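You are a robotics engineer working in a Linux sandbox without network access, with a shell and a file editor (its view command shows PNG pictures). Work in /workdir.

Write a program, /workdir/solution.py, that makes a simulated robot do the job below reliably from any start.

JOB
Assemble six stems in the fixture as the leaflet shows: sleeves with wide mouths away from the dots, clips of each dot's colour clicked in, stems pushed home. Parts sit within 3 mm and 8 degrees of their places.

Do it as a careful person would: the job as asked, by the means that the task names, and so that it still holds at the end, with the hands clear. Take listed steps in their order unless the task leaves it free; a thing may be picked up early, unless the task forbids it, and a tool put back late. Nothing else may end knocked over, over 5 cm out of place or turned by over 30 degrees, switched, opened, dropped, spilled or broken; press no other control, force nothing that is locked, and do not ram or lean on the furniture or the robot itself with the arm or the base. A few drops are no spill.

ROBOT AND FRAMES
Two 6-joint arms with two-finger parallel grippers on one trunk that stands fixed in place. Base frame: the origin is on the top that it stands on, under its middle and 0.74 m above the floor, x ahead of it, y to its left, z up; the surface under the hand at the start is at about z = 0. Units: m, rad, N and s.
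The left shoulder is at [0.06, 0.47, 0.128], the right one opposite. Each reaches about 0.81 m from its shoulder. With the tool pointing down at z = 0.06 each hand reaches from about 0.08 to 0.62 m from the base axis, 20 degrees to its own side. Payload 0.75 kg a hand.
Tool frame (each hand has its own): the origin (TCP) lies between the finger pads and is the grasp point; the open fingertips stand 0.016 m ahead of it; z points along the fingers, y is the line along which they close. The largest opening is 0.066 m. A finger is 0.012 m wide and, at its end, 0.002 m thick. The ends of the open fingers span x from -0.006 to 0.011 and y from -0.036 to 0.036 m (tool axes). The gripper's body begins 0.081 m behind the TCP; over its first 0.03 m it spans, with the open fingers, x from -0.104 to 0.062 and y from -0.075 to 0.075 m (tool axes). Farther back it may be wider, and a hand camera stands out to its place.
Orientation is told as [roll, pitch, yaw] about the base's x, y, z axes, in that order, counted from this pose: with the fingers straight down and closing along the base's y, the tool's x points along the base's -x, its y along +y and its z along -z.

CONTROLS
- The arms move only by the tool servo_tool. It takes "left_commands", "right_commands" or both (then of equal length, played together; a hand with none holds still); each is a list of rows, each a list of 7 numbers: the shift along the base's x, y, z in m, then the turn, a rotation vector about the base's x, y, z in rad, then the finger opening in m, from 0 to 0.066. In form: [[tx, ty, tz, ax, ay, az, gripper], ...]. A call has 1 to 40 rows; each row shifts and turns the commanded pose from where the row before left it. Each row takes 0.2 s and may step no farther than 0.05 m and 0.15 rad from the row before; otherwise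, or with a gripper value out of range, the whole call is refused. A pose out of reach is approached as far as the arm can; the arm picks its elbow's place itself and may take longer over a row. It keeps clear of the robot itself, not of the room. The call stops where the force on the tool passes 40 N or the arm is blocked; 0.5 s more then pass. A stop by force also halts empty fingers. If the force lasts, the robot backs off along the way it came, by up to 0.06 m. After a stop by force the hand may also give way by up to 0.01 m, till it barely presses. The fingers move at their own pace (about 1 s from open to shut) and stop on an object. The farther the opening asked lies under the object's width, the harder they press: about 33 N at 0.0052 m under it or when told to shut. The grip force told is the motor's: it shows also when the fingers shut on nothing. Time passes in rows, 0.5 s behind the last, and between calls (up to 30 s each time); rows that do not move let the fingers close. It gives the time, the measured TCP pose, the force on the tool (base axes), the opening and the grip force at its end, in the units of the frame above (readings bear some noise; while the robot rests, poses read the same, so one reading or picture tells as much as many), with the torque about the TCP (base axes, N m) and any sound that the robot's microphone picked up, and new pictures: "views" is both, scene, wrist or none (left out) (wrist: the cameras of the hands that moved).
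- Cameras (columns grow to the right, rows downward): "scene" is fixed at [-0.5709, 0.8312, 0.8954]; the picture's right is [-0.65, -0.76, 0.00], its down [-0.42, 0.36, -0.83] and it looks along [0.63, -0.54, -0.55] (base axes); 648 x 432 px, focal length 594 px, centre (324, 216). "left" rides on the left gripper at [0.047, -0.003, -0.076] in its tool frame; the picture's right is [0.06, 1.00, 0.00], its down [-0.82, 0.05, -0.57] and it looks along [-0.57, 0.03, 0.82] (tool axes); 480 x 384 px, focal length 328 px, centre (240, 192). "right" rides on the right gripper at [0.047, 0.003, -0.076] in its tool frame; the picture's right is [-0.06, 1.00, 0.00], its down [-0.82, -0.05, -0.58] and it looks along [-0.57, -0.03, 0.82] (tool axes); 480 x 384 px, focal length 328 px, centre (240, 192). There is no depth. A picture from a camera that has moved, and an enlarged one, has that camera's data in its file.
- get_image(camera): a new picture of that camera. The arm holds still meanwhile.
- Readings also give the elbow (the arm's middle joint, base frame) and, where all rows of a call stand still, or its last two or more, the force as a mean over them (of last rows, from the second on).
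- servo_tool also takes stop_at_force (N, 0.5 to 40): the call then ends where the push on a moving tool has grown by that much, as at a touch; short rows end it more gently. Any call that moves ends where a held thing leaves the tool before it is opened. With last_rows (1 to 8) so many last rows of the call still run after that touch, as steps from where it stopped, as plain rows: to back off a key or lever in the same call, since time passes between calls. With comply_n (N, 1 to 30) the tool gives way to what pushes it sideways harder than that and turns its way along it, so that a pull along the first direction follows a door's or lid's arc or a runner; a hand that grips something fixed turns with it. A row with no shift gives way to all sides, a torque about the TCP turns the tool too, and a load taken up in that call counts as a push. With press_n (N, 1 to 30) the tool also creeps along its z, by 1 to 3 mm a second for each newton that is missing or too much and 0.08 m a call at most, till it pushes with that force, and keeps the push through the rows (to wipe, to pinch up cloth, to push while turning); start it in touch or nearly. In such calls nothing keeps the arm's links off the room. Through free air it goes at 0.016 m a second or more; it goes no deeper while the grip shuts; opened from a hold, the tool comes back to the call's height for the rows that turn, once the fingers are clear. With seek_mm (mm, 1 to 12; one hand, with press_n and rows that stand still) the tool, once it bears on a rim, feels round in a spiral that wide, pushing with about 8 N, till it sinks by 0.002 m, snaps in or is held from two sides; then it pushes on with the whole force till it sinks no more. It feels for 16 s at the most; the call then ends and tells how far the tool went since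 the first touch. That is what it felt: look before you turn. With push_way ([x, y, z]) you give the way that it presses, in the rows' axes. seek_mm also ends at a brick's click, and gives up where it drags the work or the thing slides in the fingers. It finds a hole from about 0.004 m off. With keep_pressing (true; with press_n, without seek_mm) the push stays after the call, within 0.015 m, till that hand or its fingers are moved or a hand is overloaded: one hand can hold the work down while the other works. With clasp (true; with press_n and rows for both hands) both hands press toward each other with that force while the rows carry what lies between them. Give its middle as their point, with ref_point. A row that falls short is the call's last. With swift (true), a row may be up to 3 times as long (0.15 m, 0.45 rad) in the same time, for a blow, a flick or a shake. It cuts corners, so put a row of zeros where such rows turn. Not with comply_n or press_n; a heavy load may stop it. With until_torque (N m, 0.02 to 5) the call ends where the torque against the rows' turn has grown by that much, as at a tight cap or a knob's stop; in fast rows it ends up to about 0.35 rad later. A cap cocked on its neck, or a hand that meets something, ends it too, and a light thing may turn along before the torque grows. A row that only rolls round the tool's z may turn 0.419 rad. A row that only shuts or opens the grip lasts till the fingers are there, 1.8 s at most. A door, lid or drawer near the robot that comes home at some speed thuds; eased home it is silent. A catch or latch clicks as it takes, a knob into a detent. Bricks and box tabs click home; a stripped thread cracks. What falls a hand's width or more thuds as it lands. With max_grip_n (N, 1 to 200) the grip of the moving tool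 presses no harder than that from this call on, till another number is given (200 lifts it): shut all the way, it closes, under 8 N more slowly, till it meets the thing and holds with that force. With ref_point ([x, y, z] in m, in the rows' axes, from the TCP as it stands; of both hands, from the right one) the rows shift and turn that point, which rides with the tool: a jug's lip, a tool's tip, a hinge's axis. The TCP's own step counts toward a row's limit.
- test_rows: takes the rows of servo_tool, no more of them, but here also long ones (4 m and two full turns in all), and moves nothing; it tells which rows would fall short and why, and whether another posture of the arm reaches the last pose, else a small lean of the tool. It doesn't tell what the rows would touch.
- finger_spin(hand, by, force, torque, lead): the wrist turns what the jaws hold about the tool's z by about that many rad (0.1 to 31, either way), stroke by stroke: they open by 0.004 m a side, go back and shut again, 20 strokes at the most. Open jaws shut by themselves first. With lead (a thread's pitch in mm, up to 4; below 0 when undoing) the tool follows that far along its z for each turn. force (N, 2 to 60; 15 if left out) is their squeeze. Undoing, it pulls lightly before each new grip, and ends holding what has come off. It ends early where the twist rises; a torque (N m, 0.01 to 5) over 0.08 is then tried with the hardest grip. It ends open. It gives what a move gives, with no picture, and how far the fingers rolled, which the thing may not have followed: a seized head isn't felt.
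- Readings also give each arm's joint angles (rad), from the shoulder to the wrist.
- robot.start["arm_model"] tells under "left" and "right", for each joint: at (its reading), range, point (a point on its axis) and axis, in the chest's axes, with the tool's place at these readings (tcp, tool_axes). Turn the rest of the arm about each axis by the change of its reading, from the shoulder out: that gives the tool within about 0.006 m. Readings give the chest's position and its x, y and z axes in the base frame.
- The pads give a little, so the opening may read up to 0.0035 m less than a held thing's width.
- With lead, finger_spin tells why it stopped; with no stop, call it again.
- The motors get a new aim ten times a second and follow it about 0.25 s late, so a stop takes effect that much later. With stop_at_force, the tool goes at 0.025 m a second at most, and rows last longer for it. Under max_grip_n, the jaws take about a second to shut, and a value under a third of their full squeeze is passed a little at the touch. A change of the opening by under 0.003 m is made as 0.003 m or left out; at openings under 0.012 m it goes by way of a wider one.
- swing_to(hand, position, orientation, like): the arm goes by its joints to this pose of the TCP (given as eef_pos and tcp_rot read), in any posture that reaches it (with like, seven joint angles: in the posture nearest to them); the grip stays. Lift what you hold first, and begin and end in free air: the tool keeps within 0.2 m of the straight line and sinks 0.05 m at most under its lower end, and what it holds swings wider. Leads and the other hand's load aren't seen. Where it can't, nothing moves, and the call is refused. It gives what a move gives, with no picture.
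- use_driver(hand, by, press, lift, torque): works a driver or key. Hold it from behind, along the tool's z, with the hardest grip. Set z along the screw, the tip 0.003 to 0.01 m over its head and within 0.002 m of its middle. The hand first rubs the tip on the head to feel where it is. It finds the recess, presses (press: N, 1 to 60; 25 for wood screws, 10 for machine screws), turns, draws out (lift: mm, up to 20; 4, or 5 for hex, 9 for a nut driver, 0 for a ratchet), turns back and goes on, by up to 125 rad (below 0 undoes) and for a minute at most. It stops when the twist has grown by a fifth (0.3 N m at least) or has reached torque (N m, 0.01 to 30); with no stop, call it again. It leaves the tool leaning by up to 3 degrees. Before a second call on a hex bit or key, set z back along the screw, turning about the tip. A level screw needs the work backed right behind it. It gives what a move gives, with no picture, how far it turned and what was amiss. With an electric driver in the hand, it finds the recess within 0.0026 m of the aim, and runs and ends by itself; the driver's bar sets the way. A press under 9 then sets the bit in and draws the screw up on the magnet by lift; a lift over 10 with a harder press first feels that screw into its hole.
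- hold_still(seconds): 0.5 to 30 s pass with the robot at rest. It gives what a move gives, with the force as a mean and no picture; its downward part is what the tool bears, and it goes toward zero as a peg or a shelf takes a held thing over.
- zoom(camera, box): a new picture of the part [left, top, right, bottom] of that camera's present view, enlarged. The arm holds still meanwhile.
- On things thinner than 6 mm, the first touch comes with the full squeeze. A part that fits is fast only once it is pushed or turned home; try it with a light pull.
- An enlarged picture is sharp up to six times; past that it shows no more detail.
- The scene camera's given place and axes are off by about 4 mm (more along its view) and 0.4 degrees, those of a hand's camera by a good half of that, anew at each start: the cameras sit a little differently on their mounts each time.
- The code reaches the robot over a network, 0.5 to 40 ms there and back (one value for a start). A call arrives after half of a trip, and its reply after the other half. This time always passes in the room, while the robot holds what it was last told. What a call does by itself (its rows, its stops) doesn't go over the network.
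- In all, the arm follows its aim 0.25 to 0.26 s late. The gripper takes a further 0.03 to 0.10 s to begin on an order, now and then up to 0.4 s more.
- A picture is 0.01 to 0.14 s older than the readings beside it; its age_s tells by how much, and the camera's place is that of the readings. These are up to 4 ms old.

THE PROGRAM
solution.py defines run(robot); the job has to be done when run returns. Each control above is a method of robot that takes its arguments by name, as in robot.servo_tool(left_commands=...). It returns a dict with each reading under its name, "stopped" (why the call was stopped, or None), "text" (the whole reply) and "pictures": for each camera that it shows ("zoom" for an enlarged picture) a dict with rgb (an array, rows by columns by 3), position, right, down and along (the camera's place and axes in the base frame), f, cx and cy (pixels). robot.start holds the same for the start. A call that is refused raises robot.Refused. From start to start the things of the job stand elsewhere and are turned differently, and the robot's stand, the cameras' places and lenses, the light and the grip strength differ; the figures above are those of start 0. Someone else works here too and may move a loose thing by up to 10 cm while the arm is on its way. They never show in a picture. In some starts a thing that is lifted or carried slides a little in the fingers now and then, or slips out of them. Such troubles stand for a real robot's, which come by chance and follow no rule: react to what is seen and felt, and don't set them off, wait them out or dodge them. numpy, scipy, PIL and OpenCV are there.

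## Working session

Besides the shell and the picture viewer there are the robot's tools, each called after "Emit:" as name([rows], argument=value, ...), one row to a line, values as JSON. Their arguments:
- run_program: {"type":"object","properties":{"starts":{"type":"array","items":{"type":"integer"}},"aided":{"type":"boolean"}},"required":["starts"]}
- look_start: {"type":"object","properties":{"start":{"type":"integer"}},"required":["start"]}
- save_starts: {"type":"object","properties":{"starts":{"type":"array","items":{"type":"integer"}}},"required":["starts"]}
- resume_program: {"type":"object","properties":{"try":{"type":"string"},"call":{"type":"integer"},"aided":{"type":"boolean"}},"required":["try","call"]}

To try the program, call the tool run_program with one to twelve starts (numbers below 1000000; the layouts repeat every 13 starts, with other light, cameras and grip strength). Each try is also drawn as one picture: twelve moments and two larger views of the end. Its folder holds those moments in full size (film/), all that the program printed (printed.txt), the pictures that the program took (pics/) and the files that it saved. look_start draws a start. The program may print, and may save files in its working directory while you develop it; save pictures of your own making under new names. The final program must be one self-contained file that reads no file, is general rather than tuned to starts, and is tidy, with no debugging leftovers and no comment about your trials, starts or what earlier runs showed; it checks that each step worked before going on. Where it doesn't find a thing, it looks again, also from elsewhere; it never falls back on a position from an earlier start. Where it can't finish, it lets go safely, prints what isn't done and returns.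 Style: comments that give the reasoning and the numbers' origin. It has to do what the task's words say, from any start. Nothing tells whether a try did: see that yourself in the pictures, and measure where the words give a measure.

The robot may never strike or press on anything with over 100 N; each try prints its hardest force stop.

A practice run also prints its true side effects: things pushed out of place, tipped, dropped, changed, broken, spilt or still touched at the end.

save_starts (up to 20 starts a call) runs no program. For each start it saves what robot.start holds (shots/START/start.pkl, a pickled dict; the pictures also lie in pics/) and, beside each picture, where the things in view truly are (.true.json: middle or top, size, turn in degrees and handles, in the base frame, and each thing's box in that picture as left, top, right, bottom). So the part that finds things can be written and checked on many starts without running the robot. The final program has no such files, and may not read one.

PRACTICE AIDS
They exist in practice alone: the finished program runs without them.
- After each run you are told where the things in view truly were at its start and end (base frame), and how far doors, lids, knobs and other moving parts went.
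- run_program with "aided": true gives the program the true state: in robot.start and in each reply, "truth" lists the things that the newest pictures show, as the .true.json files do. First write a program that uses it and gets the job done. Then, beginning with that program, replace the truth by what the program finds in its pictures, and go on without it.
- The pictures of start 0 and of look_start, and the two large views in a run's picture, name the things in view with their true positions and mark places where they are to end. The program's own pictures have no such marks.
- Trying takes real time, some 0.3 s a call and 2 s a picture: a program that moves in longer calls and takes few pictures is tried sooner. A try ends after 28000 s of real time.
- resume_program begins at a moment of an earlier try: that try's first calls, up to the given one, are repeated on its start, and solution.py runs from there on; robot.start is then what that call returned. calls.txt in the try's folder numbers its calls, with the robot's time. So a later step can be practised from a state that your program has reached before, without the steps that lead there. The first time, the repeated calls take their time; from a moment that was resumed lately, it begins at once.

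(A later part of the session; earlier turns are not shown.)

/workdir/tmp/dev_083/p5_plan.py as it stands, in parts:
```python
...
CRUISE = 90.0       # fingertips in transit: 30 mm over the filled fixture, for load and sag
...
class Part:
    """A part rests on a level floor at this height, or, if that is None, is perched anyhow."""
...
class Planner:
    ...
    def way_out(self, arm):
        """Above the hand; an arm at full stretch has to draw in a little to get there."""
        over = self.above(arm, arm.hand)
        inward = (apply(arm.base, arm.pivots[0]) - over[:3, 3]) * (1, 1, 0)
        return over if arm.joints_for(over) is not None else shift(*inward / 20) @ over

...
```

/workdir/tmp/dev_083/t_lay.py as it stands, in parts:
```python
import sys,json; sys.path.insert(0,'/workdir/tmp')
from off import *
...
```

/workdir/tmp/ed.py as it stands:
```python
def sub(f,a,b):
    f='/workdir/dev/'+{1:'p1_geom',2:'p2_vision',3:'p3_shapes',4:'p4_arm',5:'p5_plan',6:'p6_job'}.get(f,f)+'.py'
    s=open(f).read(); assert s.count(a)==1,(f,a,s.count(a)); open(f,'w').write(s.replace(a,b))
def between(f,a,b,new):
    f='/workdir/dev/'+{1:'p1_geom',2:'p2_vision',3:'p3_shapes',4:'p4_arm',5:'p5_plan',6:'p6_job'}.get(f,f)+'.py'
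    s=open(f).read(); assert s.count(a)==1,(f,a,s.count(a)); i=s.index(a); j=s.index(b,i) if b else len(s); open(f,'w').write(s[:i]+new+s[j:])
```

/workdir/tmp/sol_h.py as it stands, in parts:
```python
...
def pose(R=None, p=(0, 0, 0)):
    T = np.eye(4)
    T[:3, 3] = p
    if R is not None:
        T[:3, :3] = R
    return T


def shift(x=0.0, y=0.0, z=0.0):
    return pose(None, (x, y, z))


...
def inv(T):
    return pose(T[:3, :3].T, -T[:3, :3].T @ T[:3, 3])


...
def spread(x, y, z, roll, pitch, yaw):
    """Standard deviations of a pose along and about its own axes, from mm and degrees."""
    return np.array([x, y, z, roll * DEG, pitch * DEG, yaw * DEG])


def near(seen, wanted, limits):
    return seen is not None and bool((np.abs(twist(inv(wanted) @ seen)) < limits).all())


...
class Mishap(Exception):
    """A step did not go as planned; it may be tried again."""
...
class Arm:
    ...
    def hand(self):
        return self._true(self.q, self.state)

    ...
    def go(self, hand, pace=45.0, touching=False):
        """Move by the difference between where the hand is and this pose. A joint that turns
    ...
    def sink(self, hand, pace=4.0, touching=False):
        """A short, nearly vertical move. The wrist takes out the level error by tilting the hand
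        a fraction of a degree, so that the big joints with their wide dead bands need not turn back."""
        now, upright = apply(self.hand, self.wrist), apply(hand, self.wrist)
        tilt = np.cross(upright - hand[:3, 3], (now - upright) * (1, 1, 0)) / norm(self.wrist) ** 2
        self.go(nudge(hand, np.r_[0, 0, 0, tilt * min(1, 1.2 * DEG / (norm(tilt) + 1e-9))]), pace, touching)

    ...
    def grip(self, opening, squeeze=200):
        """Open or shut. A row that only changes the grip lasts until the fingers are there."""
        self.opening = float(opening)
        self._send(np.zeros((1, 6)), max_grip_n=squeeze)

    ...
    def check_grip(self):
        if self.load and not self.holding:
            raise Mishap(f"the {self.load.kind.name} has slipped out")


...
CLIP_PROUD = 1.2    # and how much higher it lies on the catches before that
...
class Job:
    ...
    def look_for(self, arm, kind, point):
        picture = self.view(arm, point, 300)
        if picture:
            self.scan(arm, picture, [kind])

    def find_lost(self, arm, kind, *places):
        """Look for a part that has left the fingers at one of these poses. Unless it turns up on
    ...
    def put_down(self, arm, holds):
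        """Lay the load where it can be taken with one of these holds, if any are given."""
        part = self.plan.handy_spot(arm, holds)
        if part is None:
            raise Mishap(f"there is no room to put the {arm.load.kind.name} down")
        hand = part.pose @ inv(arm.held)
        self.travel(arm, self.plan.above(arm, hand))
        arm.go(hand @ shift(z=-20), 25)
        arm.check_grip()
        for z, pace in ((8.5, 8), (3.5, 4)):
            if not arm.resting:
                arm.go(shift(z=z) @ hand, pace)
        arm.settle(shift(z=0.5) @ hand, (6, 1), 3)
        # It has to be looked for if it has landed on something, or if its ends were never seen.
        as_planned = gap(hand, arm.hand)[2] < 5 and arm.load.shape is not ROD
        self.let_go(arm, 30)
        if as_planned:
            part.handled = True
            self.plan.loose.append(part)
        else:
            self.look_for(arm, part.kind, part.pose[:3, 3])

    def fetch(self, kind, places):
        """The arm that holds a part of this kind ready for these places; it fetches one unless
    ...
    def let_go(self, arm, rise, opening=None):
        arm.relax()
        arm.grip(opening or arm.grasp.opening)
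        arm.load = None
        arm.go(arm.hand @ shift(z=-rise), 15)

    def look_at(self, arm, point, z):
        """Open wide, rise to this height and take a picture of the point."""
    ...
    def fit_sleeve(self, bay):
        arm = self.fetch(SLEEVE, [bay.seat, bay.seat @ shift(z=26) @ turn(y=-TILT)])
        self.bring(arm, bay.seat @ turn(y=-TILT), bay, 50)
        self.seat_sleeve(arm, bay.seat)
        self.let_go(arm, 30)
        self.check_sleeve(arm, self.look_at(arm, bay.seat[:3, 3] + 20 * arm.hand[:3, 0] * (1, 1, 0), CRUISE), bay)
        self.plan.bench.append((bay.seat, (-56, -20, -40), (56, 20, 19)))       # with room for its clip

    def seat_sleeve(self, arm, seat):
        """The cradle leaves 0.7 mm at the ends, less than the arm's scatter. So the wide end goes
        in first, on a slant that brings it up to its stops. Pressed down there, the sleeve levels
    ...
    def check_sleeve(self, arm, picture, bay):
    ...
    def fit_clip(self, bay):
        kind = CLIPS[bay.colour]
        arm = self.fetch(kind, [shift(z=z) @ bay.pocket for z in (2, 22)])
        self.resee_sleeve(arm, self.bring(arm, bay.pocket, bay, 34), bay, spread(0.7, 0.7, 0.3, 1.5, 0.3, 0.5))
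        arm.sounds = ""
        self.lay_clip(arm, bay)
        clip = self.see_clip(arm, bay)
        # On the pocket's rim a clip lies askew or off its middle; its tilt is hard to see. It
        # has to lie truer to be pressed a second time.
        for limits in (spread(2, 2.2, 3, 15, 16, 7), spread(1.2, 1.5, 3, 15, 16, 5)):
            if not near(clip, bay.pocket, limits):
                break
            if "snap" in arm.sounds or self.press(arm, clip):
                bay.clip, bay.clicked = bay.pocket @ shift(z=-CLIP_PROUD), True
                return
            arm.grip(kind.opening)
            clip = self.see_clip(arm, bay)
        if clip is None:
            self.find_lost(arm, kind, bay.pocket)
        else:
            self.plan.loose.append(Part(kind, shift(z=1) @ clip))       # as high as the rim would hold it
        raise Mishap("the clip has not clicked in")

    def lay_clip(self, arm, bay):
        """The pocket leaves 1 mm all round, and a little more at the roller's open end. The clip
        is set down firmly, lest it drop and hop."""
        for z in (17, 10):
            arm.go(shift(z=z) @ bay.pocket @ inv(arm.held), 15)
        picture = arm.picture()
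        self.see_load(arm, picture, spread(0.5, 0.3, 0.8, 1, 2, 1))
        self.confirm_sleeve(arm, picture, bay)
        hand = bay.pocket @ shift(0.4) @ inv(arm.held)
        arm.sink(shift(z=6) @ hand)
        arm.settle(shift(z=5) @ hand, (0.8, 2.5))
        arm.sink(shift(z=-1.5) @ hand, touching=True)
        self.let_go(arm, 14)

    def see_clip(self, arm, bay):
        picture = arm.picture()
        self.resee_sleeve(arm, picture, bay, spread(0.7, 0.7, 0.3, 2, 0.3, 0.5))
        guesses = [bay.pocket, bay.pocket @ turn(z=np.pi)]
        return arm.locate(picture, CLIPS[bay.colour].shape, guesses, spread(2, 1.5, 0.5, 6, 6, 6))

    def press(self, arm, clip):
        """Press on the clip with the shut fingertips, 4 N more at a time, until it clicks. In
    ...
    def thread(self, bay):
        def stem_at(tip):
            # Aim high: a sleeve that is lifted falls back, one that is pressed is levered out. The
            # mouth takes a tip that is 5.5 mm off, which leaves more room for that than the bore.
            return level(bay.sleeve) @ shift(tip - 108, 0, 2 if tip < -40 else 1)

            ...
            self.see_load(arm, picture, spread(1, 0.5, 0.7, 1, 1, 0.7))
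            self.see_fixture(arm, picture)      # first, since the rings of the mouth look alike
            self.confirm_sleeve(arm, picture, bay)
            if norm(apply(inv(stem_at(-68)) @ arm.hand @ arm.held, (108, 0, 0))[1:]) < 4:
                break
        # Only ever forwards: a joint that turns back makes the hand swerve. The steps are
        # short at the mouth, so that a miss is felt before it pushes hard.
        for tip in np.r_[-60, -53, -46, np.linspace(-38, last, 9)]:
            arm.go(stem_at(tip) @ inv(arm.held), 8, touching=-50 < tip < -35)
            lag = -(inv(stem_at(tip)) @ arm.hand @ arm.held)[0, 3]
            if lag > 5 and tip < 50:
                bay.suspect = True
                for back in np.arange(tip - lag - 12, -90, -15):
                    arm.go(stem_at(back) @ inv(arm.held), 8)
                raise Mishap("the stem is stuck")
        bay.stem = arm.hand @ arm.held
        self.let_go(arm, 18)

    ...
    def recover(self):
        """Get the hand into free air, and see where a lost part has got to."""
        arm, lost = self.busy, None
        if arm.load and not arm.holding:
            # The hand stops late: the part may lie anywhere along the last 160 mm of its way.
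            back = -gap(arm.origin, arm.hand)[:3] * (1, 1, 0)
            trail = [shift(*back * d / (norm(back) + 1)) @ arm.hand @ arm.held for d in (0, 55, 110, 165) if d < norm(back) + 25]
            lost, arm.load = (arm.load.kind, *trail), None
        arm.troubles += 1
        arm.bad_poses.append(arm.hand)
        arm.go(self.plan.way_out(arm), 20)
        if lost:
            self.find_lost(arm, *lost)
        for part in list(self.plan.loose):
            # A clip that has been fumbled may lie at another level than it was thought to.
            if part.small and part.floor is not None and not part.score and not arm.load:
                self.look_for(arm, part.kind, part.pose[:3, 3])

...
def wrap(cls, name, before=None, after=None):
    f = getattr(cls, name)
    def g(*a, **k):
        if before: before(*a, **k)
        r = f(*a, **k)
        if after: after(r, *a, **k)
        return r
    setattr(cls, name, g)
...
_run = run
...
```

```bash
cd /workdir; cat > tmp/e6.py <<'E'
import sys; sys.path.insert(0,'/workdir/tmp')
from ed import *
sub(6, '''        self.seat_sleeve(arm, bay.seat)
        self.let_go(arm, 30)
        self.check_sleeve(arm, self.look_at(arm, bay.seat[:3, 3] + 20 * arm.hand[:3, 0] * (1, 1, 0), CRUISE), bay)
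        self.plan.bench.append((bay.seat, (-56, -20, -40), (56, 20, 19)))       # with room for its clip
''', '''        self.seat_sleeve(arm, bay.seat)
        # It goes on record before the fingers open, lest a mishap on the way out leave the bay seeming empty.
        bay.sleeve, bay.suspect = bay.seat, True
        self.plan.bench.append((bay.seat, (-56, -20, -40), (56, 20, 19)))       # with room for its clip
        self.let_go(arm, 30)
        self.check_sleeve(arm, self.look_at(arm, bay.seat[:3, 3] + 20 * arm.hand[:3, 0] * (1, 1, 0), CRUISE), bay)
''')
between(6, '''        arm.sounds = ""
        self.lay_clip(arm, bay)''', '''    def lay_clip''', '''        arm.sounds, clip = "", bay.pocket
        self.lay_clip(arm, bay)
        # On the pocket's rim a clip lies askew or off its middle; its tilt is hard to see. It
        # has to lie truer to be pressed a second time.
        inside, true = spread(2, 2.2, 3, 15, 16, 7), spread(1.2, 1.5, 3, 15, 16, 5)
        try:
            self.let_go(arm, 14)
            clip = self.see_clip(arm, bay)
            for limits in (inside, true):
                if "snap" in arm.sounds or not near(clip, bay.pocket, limits) or self.press(arm, clip):
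                    break
                arm.grip(kind.opening)
                clip = self.see_clip(arm, bay)
        finally:        # whatever befalls the arm, a clip that has left the fingers has to go on record
            if "snap" in arm.sounds and near(clip, bay.pocket, inside):
                bay.clip, bay.clicked = bay.pocket @ shift(z=-CLIP_PROUD), True
            elif clip is not None:
                self.plan.loose.append(Part(kind, shift(z=1) @ clip))       # as high as the rim would hold it
        if clip is None:
            self.find_lost(arm, kind, bay.pocket)
        if not bay.clicked:
            raise Mishap("the clip has not clicked in")

''')
sub(6, '''        arm.sink(shift(z=-1.5) @ hand, touching=True)
        self.let_go(arm, 14)
''', '''        arm.sink(shift(z=-1.5) @ hand, touching=True)
''')
sub(6, '''            arm.go(stem_at(tip) @ inv(arm.held), 8, touching=-50 < tip < -35)
            lag =''', '''            with suppress(Mishap):      # that shows as lag; lifting the hand now would lift the sleeve too
                arm.go(stem_at(tip) @ inv(arm.held), 8, touching=-50 < tip < -35)
            arm.check_grip()
            lag =''')
sub(6, '''        arm.go(self.plan.way_out(arm), 20)
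''', '''        with suppress(Mishap):
            arm.go(self.plan.way_out(arm), 20)
''')
sub(6, '''        self.let_go(arm, 30)
        if as_planned:
            part.handled = True
            self.plan.loose.append(part)
        else:
            self.look_for(arm, part.kind, part.pose[:3, 3])
''', '''        if as_planned:
            part.handled = True
            self.plan.loose.append(part)
        self.let_go(arm, 30)
        if not as_planned:
            self.look_for(arm, part.kind, part.pose[:3, 3])
''')
E
python3 tmp/e6.py; cat tmp/ed.py; cat dev/hooks.py; cat dev/mk.sh; sed -n '/def viewpoint/,$p' dev/p5_plan.py
```

```text
def sub(f,a,b):
    f='/workdir/dev/'+{1:'p1_geom',2:'p2_vision',3:'p3_shapes',4:'p4_arm',5:'p5_plan',6:'p6_job'}.get(f,f)+'.py'
    s=open(f).read(); assert s.count(a)==1,(f,a,s.count(a)); open(f,'w').write(s.replace(a,b))
def between(f,a,b,new):
    f='/workdir/dev/'+{1:'p1_geom',2:'p2_vision',3:'p3_shapes',4:'p4_arm',5:'p5_plan',6:'p6_job'}.get(f,f)+'.py'
    s=open(f).read(); assert s.count(a)==1,(f,a,s.count(a)); i=s.index(a); j=s.index(b,i) if b else len(s); open(f,'w').write(s[:i]+new+s[j:])

# ============================== development hooks
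import pickle, time, sys, os, warnings
warnings.simplefilter('ignore')
np.set_printoptions(suppress=True, linewidth=220, precision=2)
_log = open('log.txt', 'a', buffering=1)
_raw = open('raw.pkl', 'ab')
DBG = dict(calls=0, pics=0, clock=0, truth=None, save=True)
def log(*a): print(f"[{DBG['calls']} {DBG['clock']:.0f}s]", *a, file=_log)
def fmt(T):
    e = Rotation.from_matrix(T[:3, :3]).as_euler('xyz') / DEG
    return f"({T[0,3]:.1f},{T[1,3]:.1f},{T[2,3]:.1f}|{e[0]:.1f},{e[1]:.1f},{e[2]:.1f})"
def fmh(T): return fmt(T @ pose(DOWN))
class Spy:
    def __init__(s, r): pickle.dump({a: b for a, b in r.start.items() if a != 'pictures'}, open('start.pkl', 'wb')); s.r = r; s.start = r.start; s.Refused = r.Refused
    def __getattr__(s, n):
        f = getattr(s.r, n)
        def g(**k):
            if n == 'servo_tool': flush_pics()
            DBG['calls'] += 1; r = f(**k); DBG['clock'] = r.get('clock', DBG['clock'])
            if r.get('truth'): DBG['truth'] = r['truth']
            if n == 'servo_tool':
                pickle.dump((DBG['calls'], k, {a: b for a, b in r.items() if a not in ('pictures', 'truth', 'text')}), _raw); _raw.flush()
                h = 'left' if 'left_commands' in k else 'right'; rows = np.array(k[h + '_commands'])
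                ex = {a: b for a, b in r.items() if not (a.startswith(('left_', 'right_', 'chest', 'stops so', 'stopped in')) or a.endswith('z of') or a in ('clock', 'text', 'pictures', 'truth', 'arm_model') or b is None)}
                more = [l for l in r['text'].split('\n') if l and not l.startswith(('left', 'right', 'chest', 'clock', 'truth', 'heard', 'stop'))]
                if more: ex['text'] = more
                log(' ', h[0], len(rows), (rows[:, :3].sum(0) * 1000).round(1), f"g{rows[-1,6]*1000:.0f}", {a: b for a, b in k.items() if 'commands' not in a and a != 'views'} or '', '->', (np.array(r[h + '_eef_pos']) * 1000).round(1), 'F', r[h + '_force'], f"w{r[h+'_gripper_width']*1000:.1f}", ex or '')
            return r
        return g
_pinit = Picture.__init__
def _pi(s, data):
    _pinit(s, data); DBG['pics'] += 1; s.n = DBG['calls']; s.data = data; s.ms = []; s.truth = DBG['truth']
Picture.__init__ = _pi
_minit = Match.__init__
NAMES = {id(FIXTURE): 'fix', id(SLEEVE.shape): 'sleeve', id(STEM.shape): 'stem', id(LEAFLET): 'leaf', id(ROD): 'rod', **{id(k.shape): 'clip' for k in CLIPS.values()}}
def _mi(s, picture, shape, guess, cov, blockers=()):
    t = time.time(); _minit(s, picture, shape, guess, cov, blockers); name = NAMES.get(id(shape), 'other')
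    d = twist(inv(guess) @ s.pose); d[3:] /= DEG
    picture.ms.append(dict(name=name, colour=shape.colour, guess=guess, cov=cov, pose=s.pose, score=s.score, merit=s.merit, blockers=[(NAMES.get(id(a)), b) for a, b in blockers], px=s._view(s.pose)[0]))
    log(f"   match {name} pic{picture.n} score {s.score:.2f} n {s.seen} d {d.round(1)} wh {s.whole:.2f} m {s.merit:.3g} {time.time()-t:.2f}s")
    if picture not in PENDING: PENDING.append(picture)
PENDING = []
def flush_pics():
    while PENDING:
        picture = PENDING.pop()
        if not DBG['save']: continue
        over = cv2.resize(cv2.convertScaleAbs(picture.rgb, alpha=1.35), None, fx=2, fy=2, interpolation=cv2.INTER_CUBIC)
        for m in picture.ms:
            if any(o['name'] == m['name'] and o['merit'] > m['merit'] and norm(o['pose'][:3, 3] - m['pose'][:3, 3]) < 30 for o in picture.ms): continue
            px = m['px']
            for u in ((px[picture.shows(px)] + .5) * 2 - .5).round().astype(int): over[u[1]:u[1] + 2, u[0]:u[0] + 2] = dict(fix=(0, 255, 255), sleeve=(255, 255, 0)).get(m['name'], (255, 255, 255))
        os.makedirs('o', exist_ok=True); cv2.imwrite(f'o/{picture.n}.jpg', over[..., ::-1])
        pickle.dump(dict(data={k: v for k, v in picture.data.items() if k != 'rgb'}, png=cv2.imencode('.png', picture.rgb)[1], free=np.packbits(picture.free), ms=[{k: v for k, v in m.items() if k != 'px'} for m in picture.ms], arm=getattr(picture, 'arm', None), truth=picture.truth), open(f'o/{picture.n}.pkl', 'wb'))
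Match.__init__ = _mi
_apic = Arm.picture
def _ap(s, *a, **k):
    p = _apic(s, *a, **k); p.arm = dict(side=s.side, hand=s.hand, mount=s.mount, q=s.q, width=s.width, base=s.base); return p
Arm.picture = _ap
def snap(arm, name, box=None):
    r = arm.robot.get_image(camera=arm.side) if box is None else arm.robot.zoom(camera=arm.side, box=box)
    cv2.imwrite(name + '.png', list(r['pictures'].values())[0]['rgb'][..., ::-1])
def truth(kind): return [t for t in DBG['truth'] if kind in t['name']]
def brief(kind): return [(t['centre'], t['yaw'], t['tilt'], t['foot_top_z']) for t in truth(kind) if t['centre'][2] > 0.028]
def tpose(t): return shift(*np.array(t['centre']) * 1000) @ turn(z=t['yaw'] * DEG)
GLOB = dict(FIXTURE=FIXTURE, SLEEVE=SLEEVE, STEM=STEM, **{'c' + k: v for k, v in CLIPS.items()})
GLOB.update({f'{k}r{i}': r for k, v in list(GLOB.items()) if k != 'FIXTURE' for i, r in enumerate(v.rests)})
CLS = dict(Bay=Bay, Picture=Picture, Job=Job, Arm=Arm, Planner=Planner, Part=Part, Grasp=Grasp)
def _flat(o, seen):
    for k, v in GLOB.items():
        if o is v: return ('#g', k)
    if isinstance(o, Spy): return ('#r',)
    if isinstance(o, Grasp): return ('#t', [_flat(v, seen) for v in o])
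    if isinstance(o, Picture): return ('#o', 'Picture', id(o), {k: ('#v', getattr(o, k)) for k in ('f', 'centre', 'size')})
    if type(o).__name__ in CLS:
        if id(o) in seen: return ('#ref', id(o))
        seen.add(id(o)); return ('#o', type(o).__name__, id(o), {k: _flat(v, seen) for k, v in o.__dict__.items() if k != 'failures'})
    if isinstance(o, dict): return ('#d', [(_flat(k, seen), _flat(v, seen)) for k, v in o.items()])
    if isinstance(o, (list, tuple)): return ('#l' if isinstance(o, list) else '#u', [_flat(v, seen) for v in o])
    return ('#v', o)
def _unflat(f, robot, seen):
    u = lambda x: _unflat(x, robot, seen); t = f[0]
    if t == '#g': return GLOB[f[1]]
    if t == '#r': return robot
    if t == '#t': return Grasp(*map(u, f[1]))
    if t == '#ref': return seen[f[1]]
    if t == '#o':
        o = seen[f[2]] = CLS[f[1]].__new__(CLS[f[1]]); o.__dict__.update({k: u(v) for k, v in f[3].items()}); return o
    if t == '#d': return {u(k): u(v) for k, v in f[1]}
    if t == '#l': return [u(v) for v in f[1]]
    if t == '#u': return tuple(u(v) for v in f[1])
    return f[1]
def save_job(job, name):
    os.makedirs('ck', exist_ok=True); pickle.dump((_flat(job, set()), DBG['calls']), open(f'ck/{name}.pkl', 'wb')); log('CHECKPOINT', name, DBG['calls'])
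def load_job(robot, f):
    d, DBG['calls'] = pickle.load(open(f, 'rb')); old = _unflat(d, robot, {})
    job = Job(robot); fresh = job.arms; job.__dict__.update(old.__dict__)
    for a, b in zip(job.arms, fresh):
        a.__dict__.update({k: v for k, v in b.__dict__.items() if k not in a.__dict__}); a._note(robot.start)
    for p in job.plan.loose: p.__dict__.setdefault('looks', 0)
    for b in job.bays: b.__dict__.update({k: v for k, v in Bay(b.number).__dict__.items() if k not in b.__dict__})
    return job
def wrap(cls, name, before=None, after=None):
    f = getattr(cls, name)
    def g(*a, **k):
        if before: before(*a, **k)
        r = f(*a, **k)
        if after: after(r, *a, **k)
        return r
    setattr(cls, name, g)
T0 = time.time()
def _loc(r, a, p, shape, guesses, *b, **k):
    log('  located', NAMES.get(id(shape)), 'NONE' if r is None else fmt(r), 'hand', fmh(a.hand))
wrap(Arm, 'believe', after=lambda r, a, s: log('  located', 'NONE' if r is None else fmt(r), f'score {s.score:.2f}', 'hand', fmh(a.hand)))
wrap(Arm, 'locate_held', after=lambda r, a, p, shape, guess, *b, **k: log('  held', fmt(pose(DOWN) @ guess), '->', 'NONE' if r is None else fmt(pose(DOWN) @ r)))
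wrap(Arm, 'go', after=lambda r, a, h, *b, **k: log('  go', fmh(h), 'off', gap(h, a.hand)[:3].round(1)))
wrap(Planner, 'route', after=lambda r, p, a, g: len(r) > 2 and log('  VIA', a.load and a.load.kind.name, fmh(r[0]), fmh(r[1])))
wrap(Arm, 'lean', after=lambda r, a, e: log('  lean', e.round(0), fmh(a.hand)))
wrap(Arm, 'feel', after=lambda r, a, *b, **k: log('  felt', fmh(a.hand)))
wrap(Job, 'scan', after=lambda r, j, *b: log(' known', [(p.kind.name, p.pose[:2, 3].round().astype(int).tolist(), int(heading(p.ground) / DEG), int(np.arccos(p.rest[2, 2]) / DEG), round(float(p.score), 2)) for p in j.plan.loose]))
wrap(Job, 'prepare', after=lambda r, j: log('PREPARED', ''.join(b.colour[0] for b in j.bays), len(j.plan.loose), fmt(inv(j.arms[0].base)), fmt(inv(j.arms[1].base)), [(p.kind.name[:2], *p.pose[:3, 3].round().astype(int).tolist(), round(float(p.score), 2)) for p in j.plan.loose]))
wrap(Job, 'choose', after=lambda r, j, *b: log(' CHOSE', r and (r[0].kind.name, fmt(r[0].pose), r[2].side, round(float(r[1].cost), 1), fmh(r[1].hand), 'square' if r[1].square else 'SHUNT')))
def _att(j, step, bay, *b):
    (step in bay.lacks()) and save_job(j, f'{step.split()[-1]}{bay.number}'); (step in bay.lacks()) and log('STEP', step, bay.number, f'real {time.time()-T0:.0f}s')
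wrap(Job, 'attempt', before=_att)
_merr = Mishap.__init__
def _mm(s, *a): _merr(s, *a); log('MISHAP', *a); DBG['mishap'] = True
Mishap.__init__ = _mm
def allthings(robot):
    r = robot.get_image(camera='scene'); cv2.imwrite(f"scene{DBG['calls']}.jpg", r['pictures']['scene']['rgb'][..., ::-1])
    return [(''.join(w[:3] for w in t['name'].split()[-2:]), [int(round(v * 1000)) for v in t['centre']], t['yaw'], t['tilt']) for t in r.get('truth') or []]
def _rec(j, *b):
    import traceback; e = sys._getframe(2).f_locals.get('mishap')
    if e is not None and not isinstance(e, Mishap): log('MISHAP ERROR', ''.join(traceback.format_exception(e))[-900:])
    if DBG['truth']: log('TRUTH', allthings(j.busy.robot))
wrap(Job, 'recover', before=_rec)
wrap(Job, 'run', after=lambda r, j: DBG['truth'] and log('FINAL', allthings(j.busy.robot)))
def _chk(r, j, a, p, bay):
    if DBG['truth']: log('  TRUE', [(t['name'].split()[-1], [int(round(v * 1000)) for v in t['centre']], t['yaw'], t['tilt']) for t in DBG['truth'] if t['centre'][2] > 0.028 and abs(t['centre'][0] * 1000 - apply(inv(a.base), (bay.x, 0, 0))[0]) < 24])
wrap(Job, 'check_sleeve', after=_chk)
_run = run
def run(robot):
    try: main(Spy(robot))
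    finally: flush_pics(); log('END', f'real {time.time()-T0:.0f}s')
main = _run
#!/bin/bash
cd /workdir; cat dev/p1_geom.py dev/p2_vision.py dev/p3_shapes.py dev/p4_arm.py dev/p5_plan.py dev/p6_job.py $(for f in "$@"; do echo dev/$f.py; done) > solution.py; python3 -m py_compile solution.py
    def viewpoint(self, arm, point, distance, yaws=range(0, 360, 30)):
        """A hand pose from which the camera looks at this point, as steeply as may be, or None."""
        best = (np.inf, None)
        for pitch in (15, 0, -15):
            for yaw in yaws:
                hand = hand_pose(0, 0, 0, yaw * DEG, pitch * DEG)
                hand = shift(*(point - apply(hand @ arm.mount, (0, 0, distance)))) @ hand
                q = arm.joints_for(hand)
                cost = self.strain(arm, hand, q)
                if cost < np.inf:
                    best = min(best, (cost + (15 - pitch) / 10 + norm(q - arm.q) / 2, hand), key=lambda item: item[0])
        return best[1]

    def route(self, arm, goal):
        """Hand poses that lead to a goal in free air: up if need be, then straight across if that is
        free, else by way of one pose, either higher still or in the open in front of the arm's base."""
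        start, load = arm.hand, underside(arm, 0)
        if start[2, 3] < 50 or self.strain(arm, start, arm.q, load) == np.inf:
            start = self.way_out(arm)

        def berth(hand):
            return clearance(apply(hand, np.vstack([BODY, fingers(66), *load])), self.room).min()

        def free(a, b, hanging, margin, leeway=0):
            return all(q is not None and (self.strain(arm, hand, q, hanging) < np.inf and berth(hand) > margin
                                          or norm(gap(hand, goal)[:3]) < 1 or norm(gap(hand, a)[:3]) < leeway)
                       for hand, q in arm.along(a, b))

        inward = -np.sign(arm.pivots[0, 1])
        vias = [arm.base @ shift(*arm.pivots[0, :2]) @ turn(z=inward * swing * DEG) @ hand_pose(radius, 0, z, yaw * DEG)
                for swing, radius, z, yaw in product((15, 35, 55, 70), (260, 340, 420), (CRUISE, 180), range(-150, 151, 50))]
        vias += [shift(z=30) @ start] if arm.load else []
        vias.sort(key=lambda via: sum(norm(d[:3]) + 60 * norm(d[3:]) for d in (gap(start, via), gap(via, goal))))
        # Where it can be had, a load gets room to tip, and the leaflet, which slides at a touch, a wide
        # berth. Out of a tight spot the first 100 mm can't be free, but they lead towards the open.
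        wide = min(35, berth(start), berth(goal)) - 5
        for hanging, margin, leeway in ((underside(arm, DROOP), wide, 0), (load, wide, 0), (load, 0, 0), (load, 0, 100)):
            if free(start, goal, hanging, margin):
                return [start, goal]
            for via in vias:
                if (self.strain(arm, via, arm.joints_for(via), hanging) < np.inf
                        and free(start, via, hanging, margin, leeway) and free(via, goal, hanging, margin)):
                    return [start, via, goal]
        raise Mishap(f"the {arm.side} arm finds no free way")
```

```bash
cd /workdir; cat > dev/x30.py <<'E'

# fault injection: my own moves report a failure now and then, to exercise the recovery paths
import random
_go = Arm.go
FAULT = dict(on=False, rng=None)
def _fgo(s, *a, **k):
    r = FAULT['rng'].random() if FAULT['on'] else 1
    where = '<'.join(sys._getframe(i).f_code.co_name for i in range(1, 5))
    weight = 3 if any(w in where for w in ('let_go', 'look_at', 'press', 'recover')) else 1
    if r < 0.007 * weight: raise Mishap('INJECTED before ' + where)
    _go(s, *a, **k)
    if r < 0.014 * weight: raise Mishap('INJECTED after ' + where)
Arm.go = _fgo
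wrap(Job, 'prepare', after=lambda r, j: FAULT.update(on=True))
def main(robot):
    FAULT['rng'] = random.Random(str(robot.start['left_eef_pos']) + str(robot.start['right_force']))
    _run(robot)
E
dev/mk.sh hooks x30
```

```text
(no output)
```

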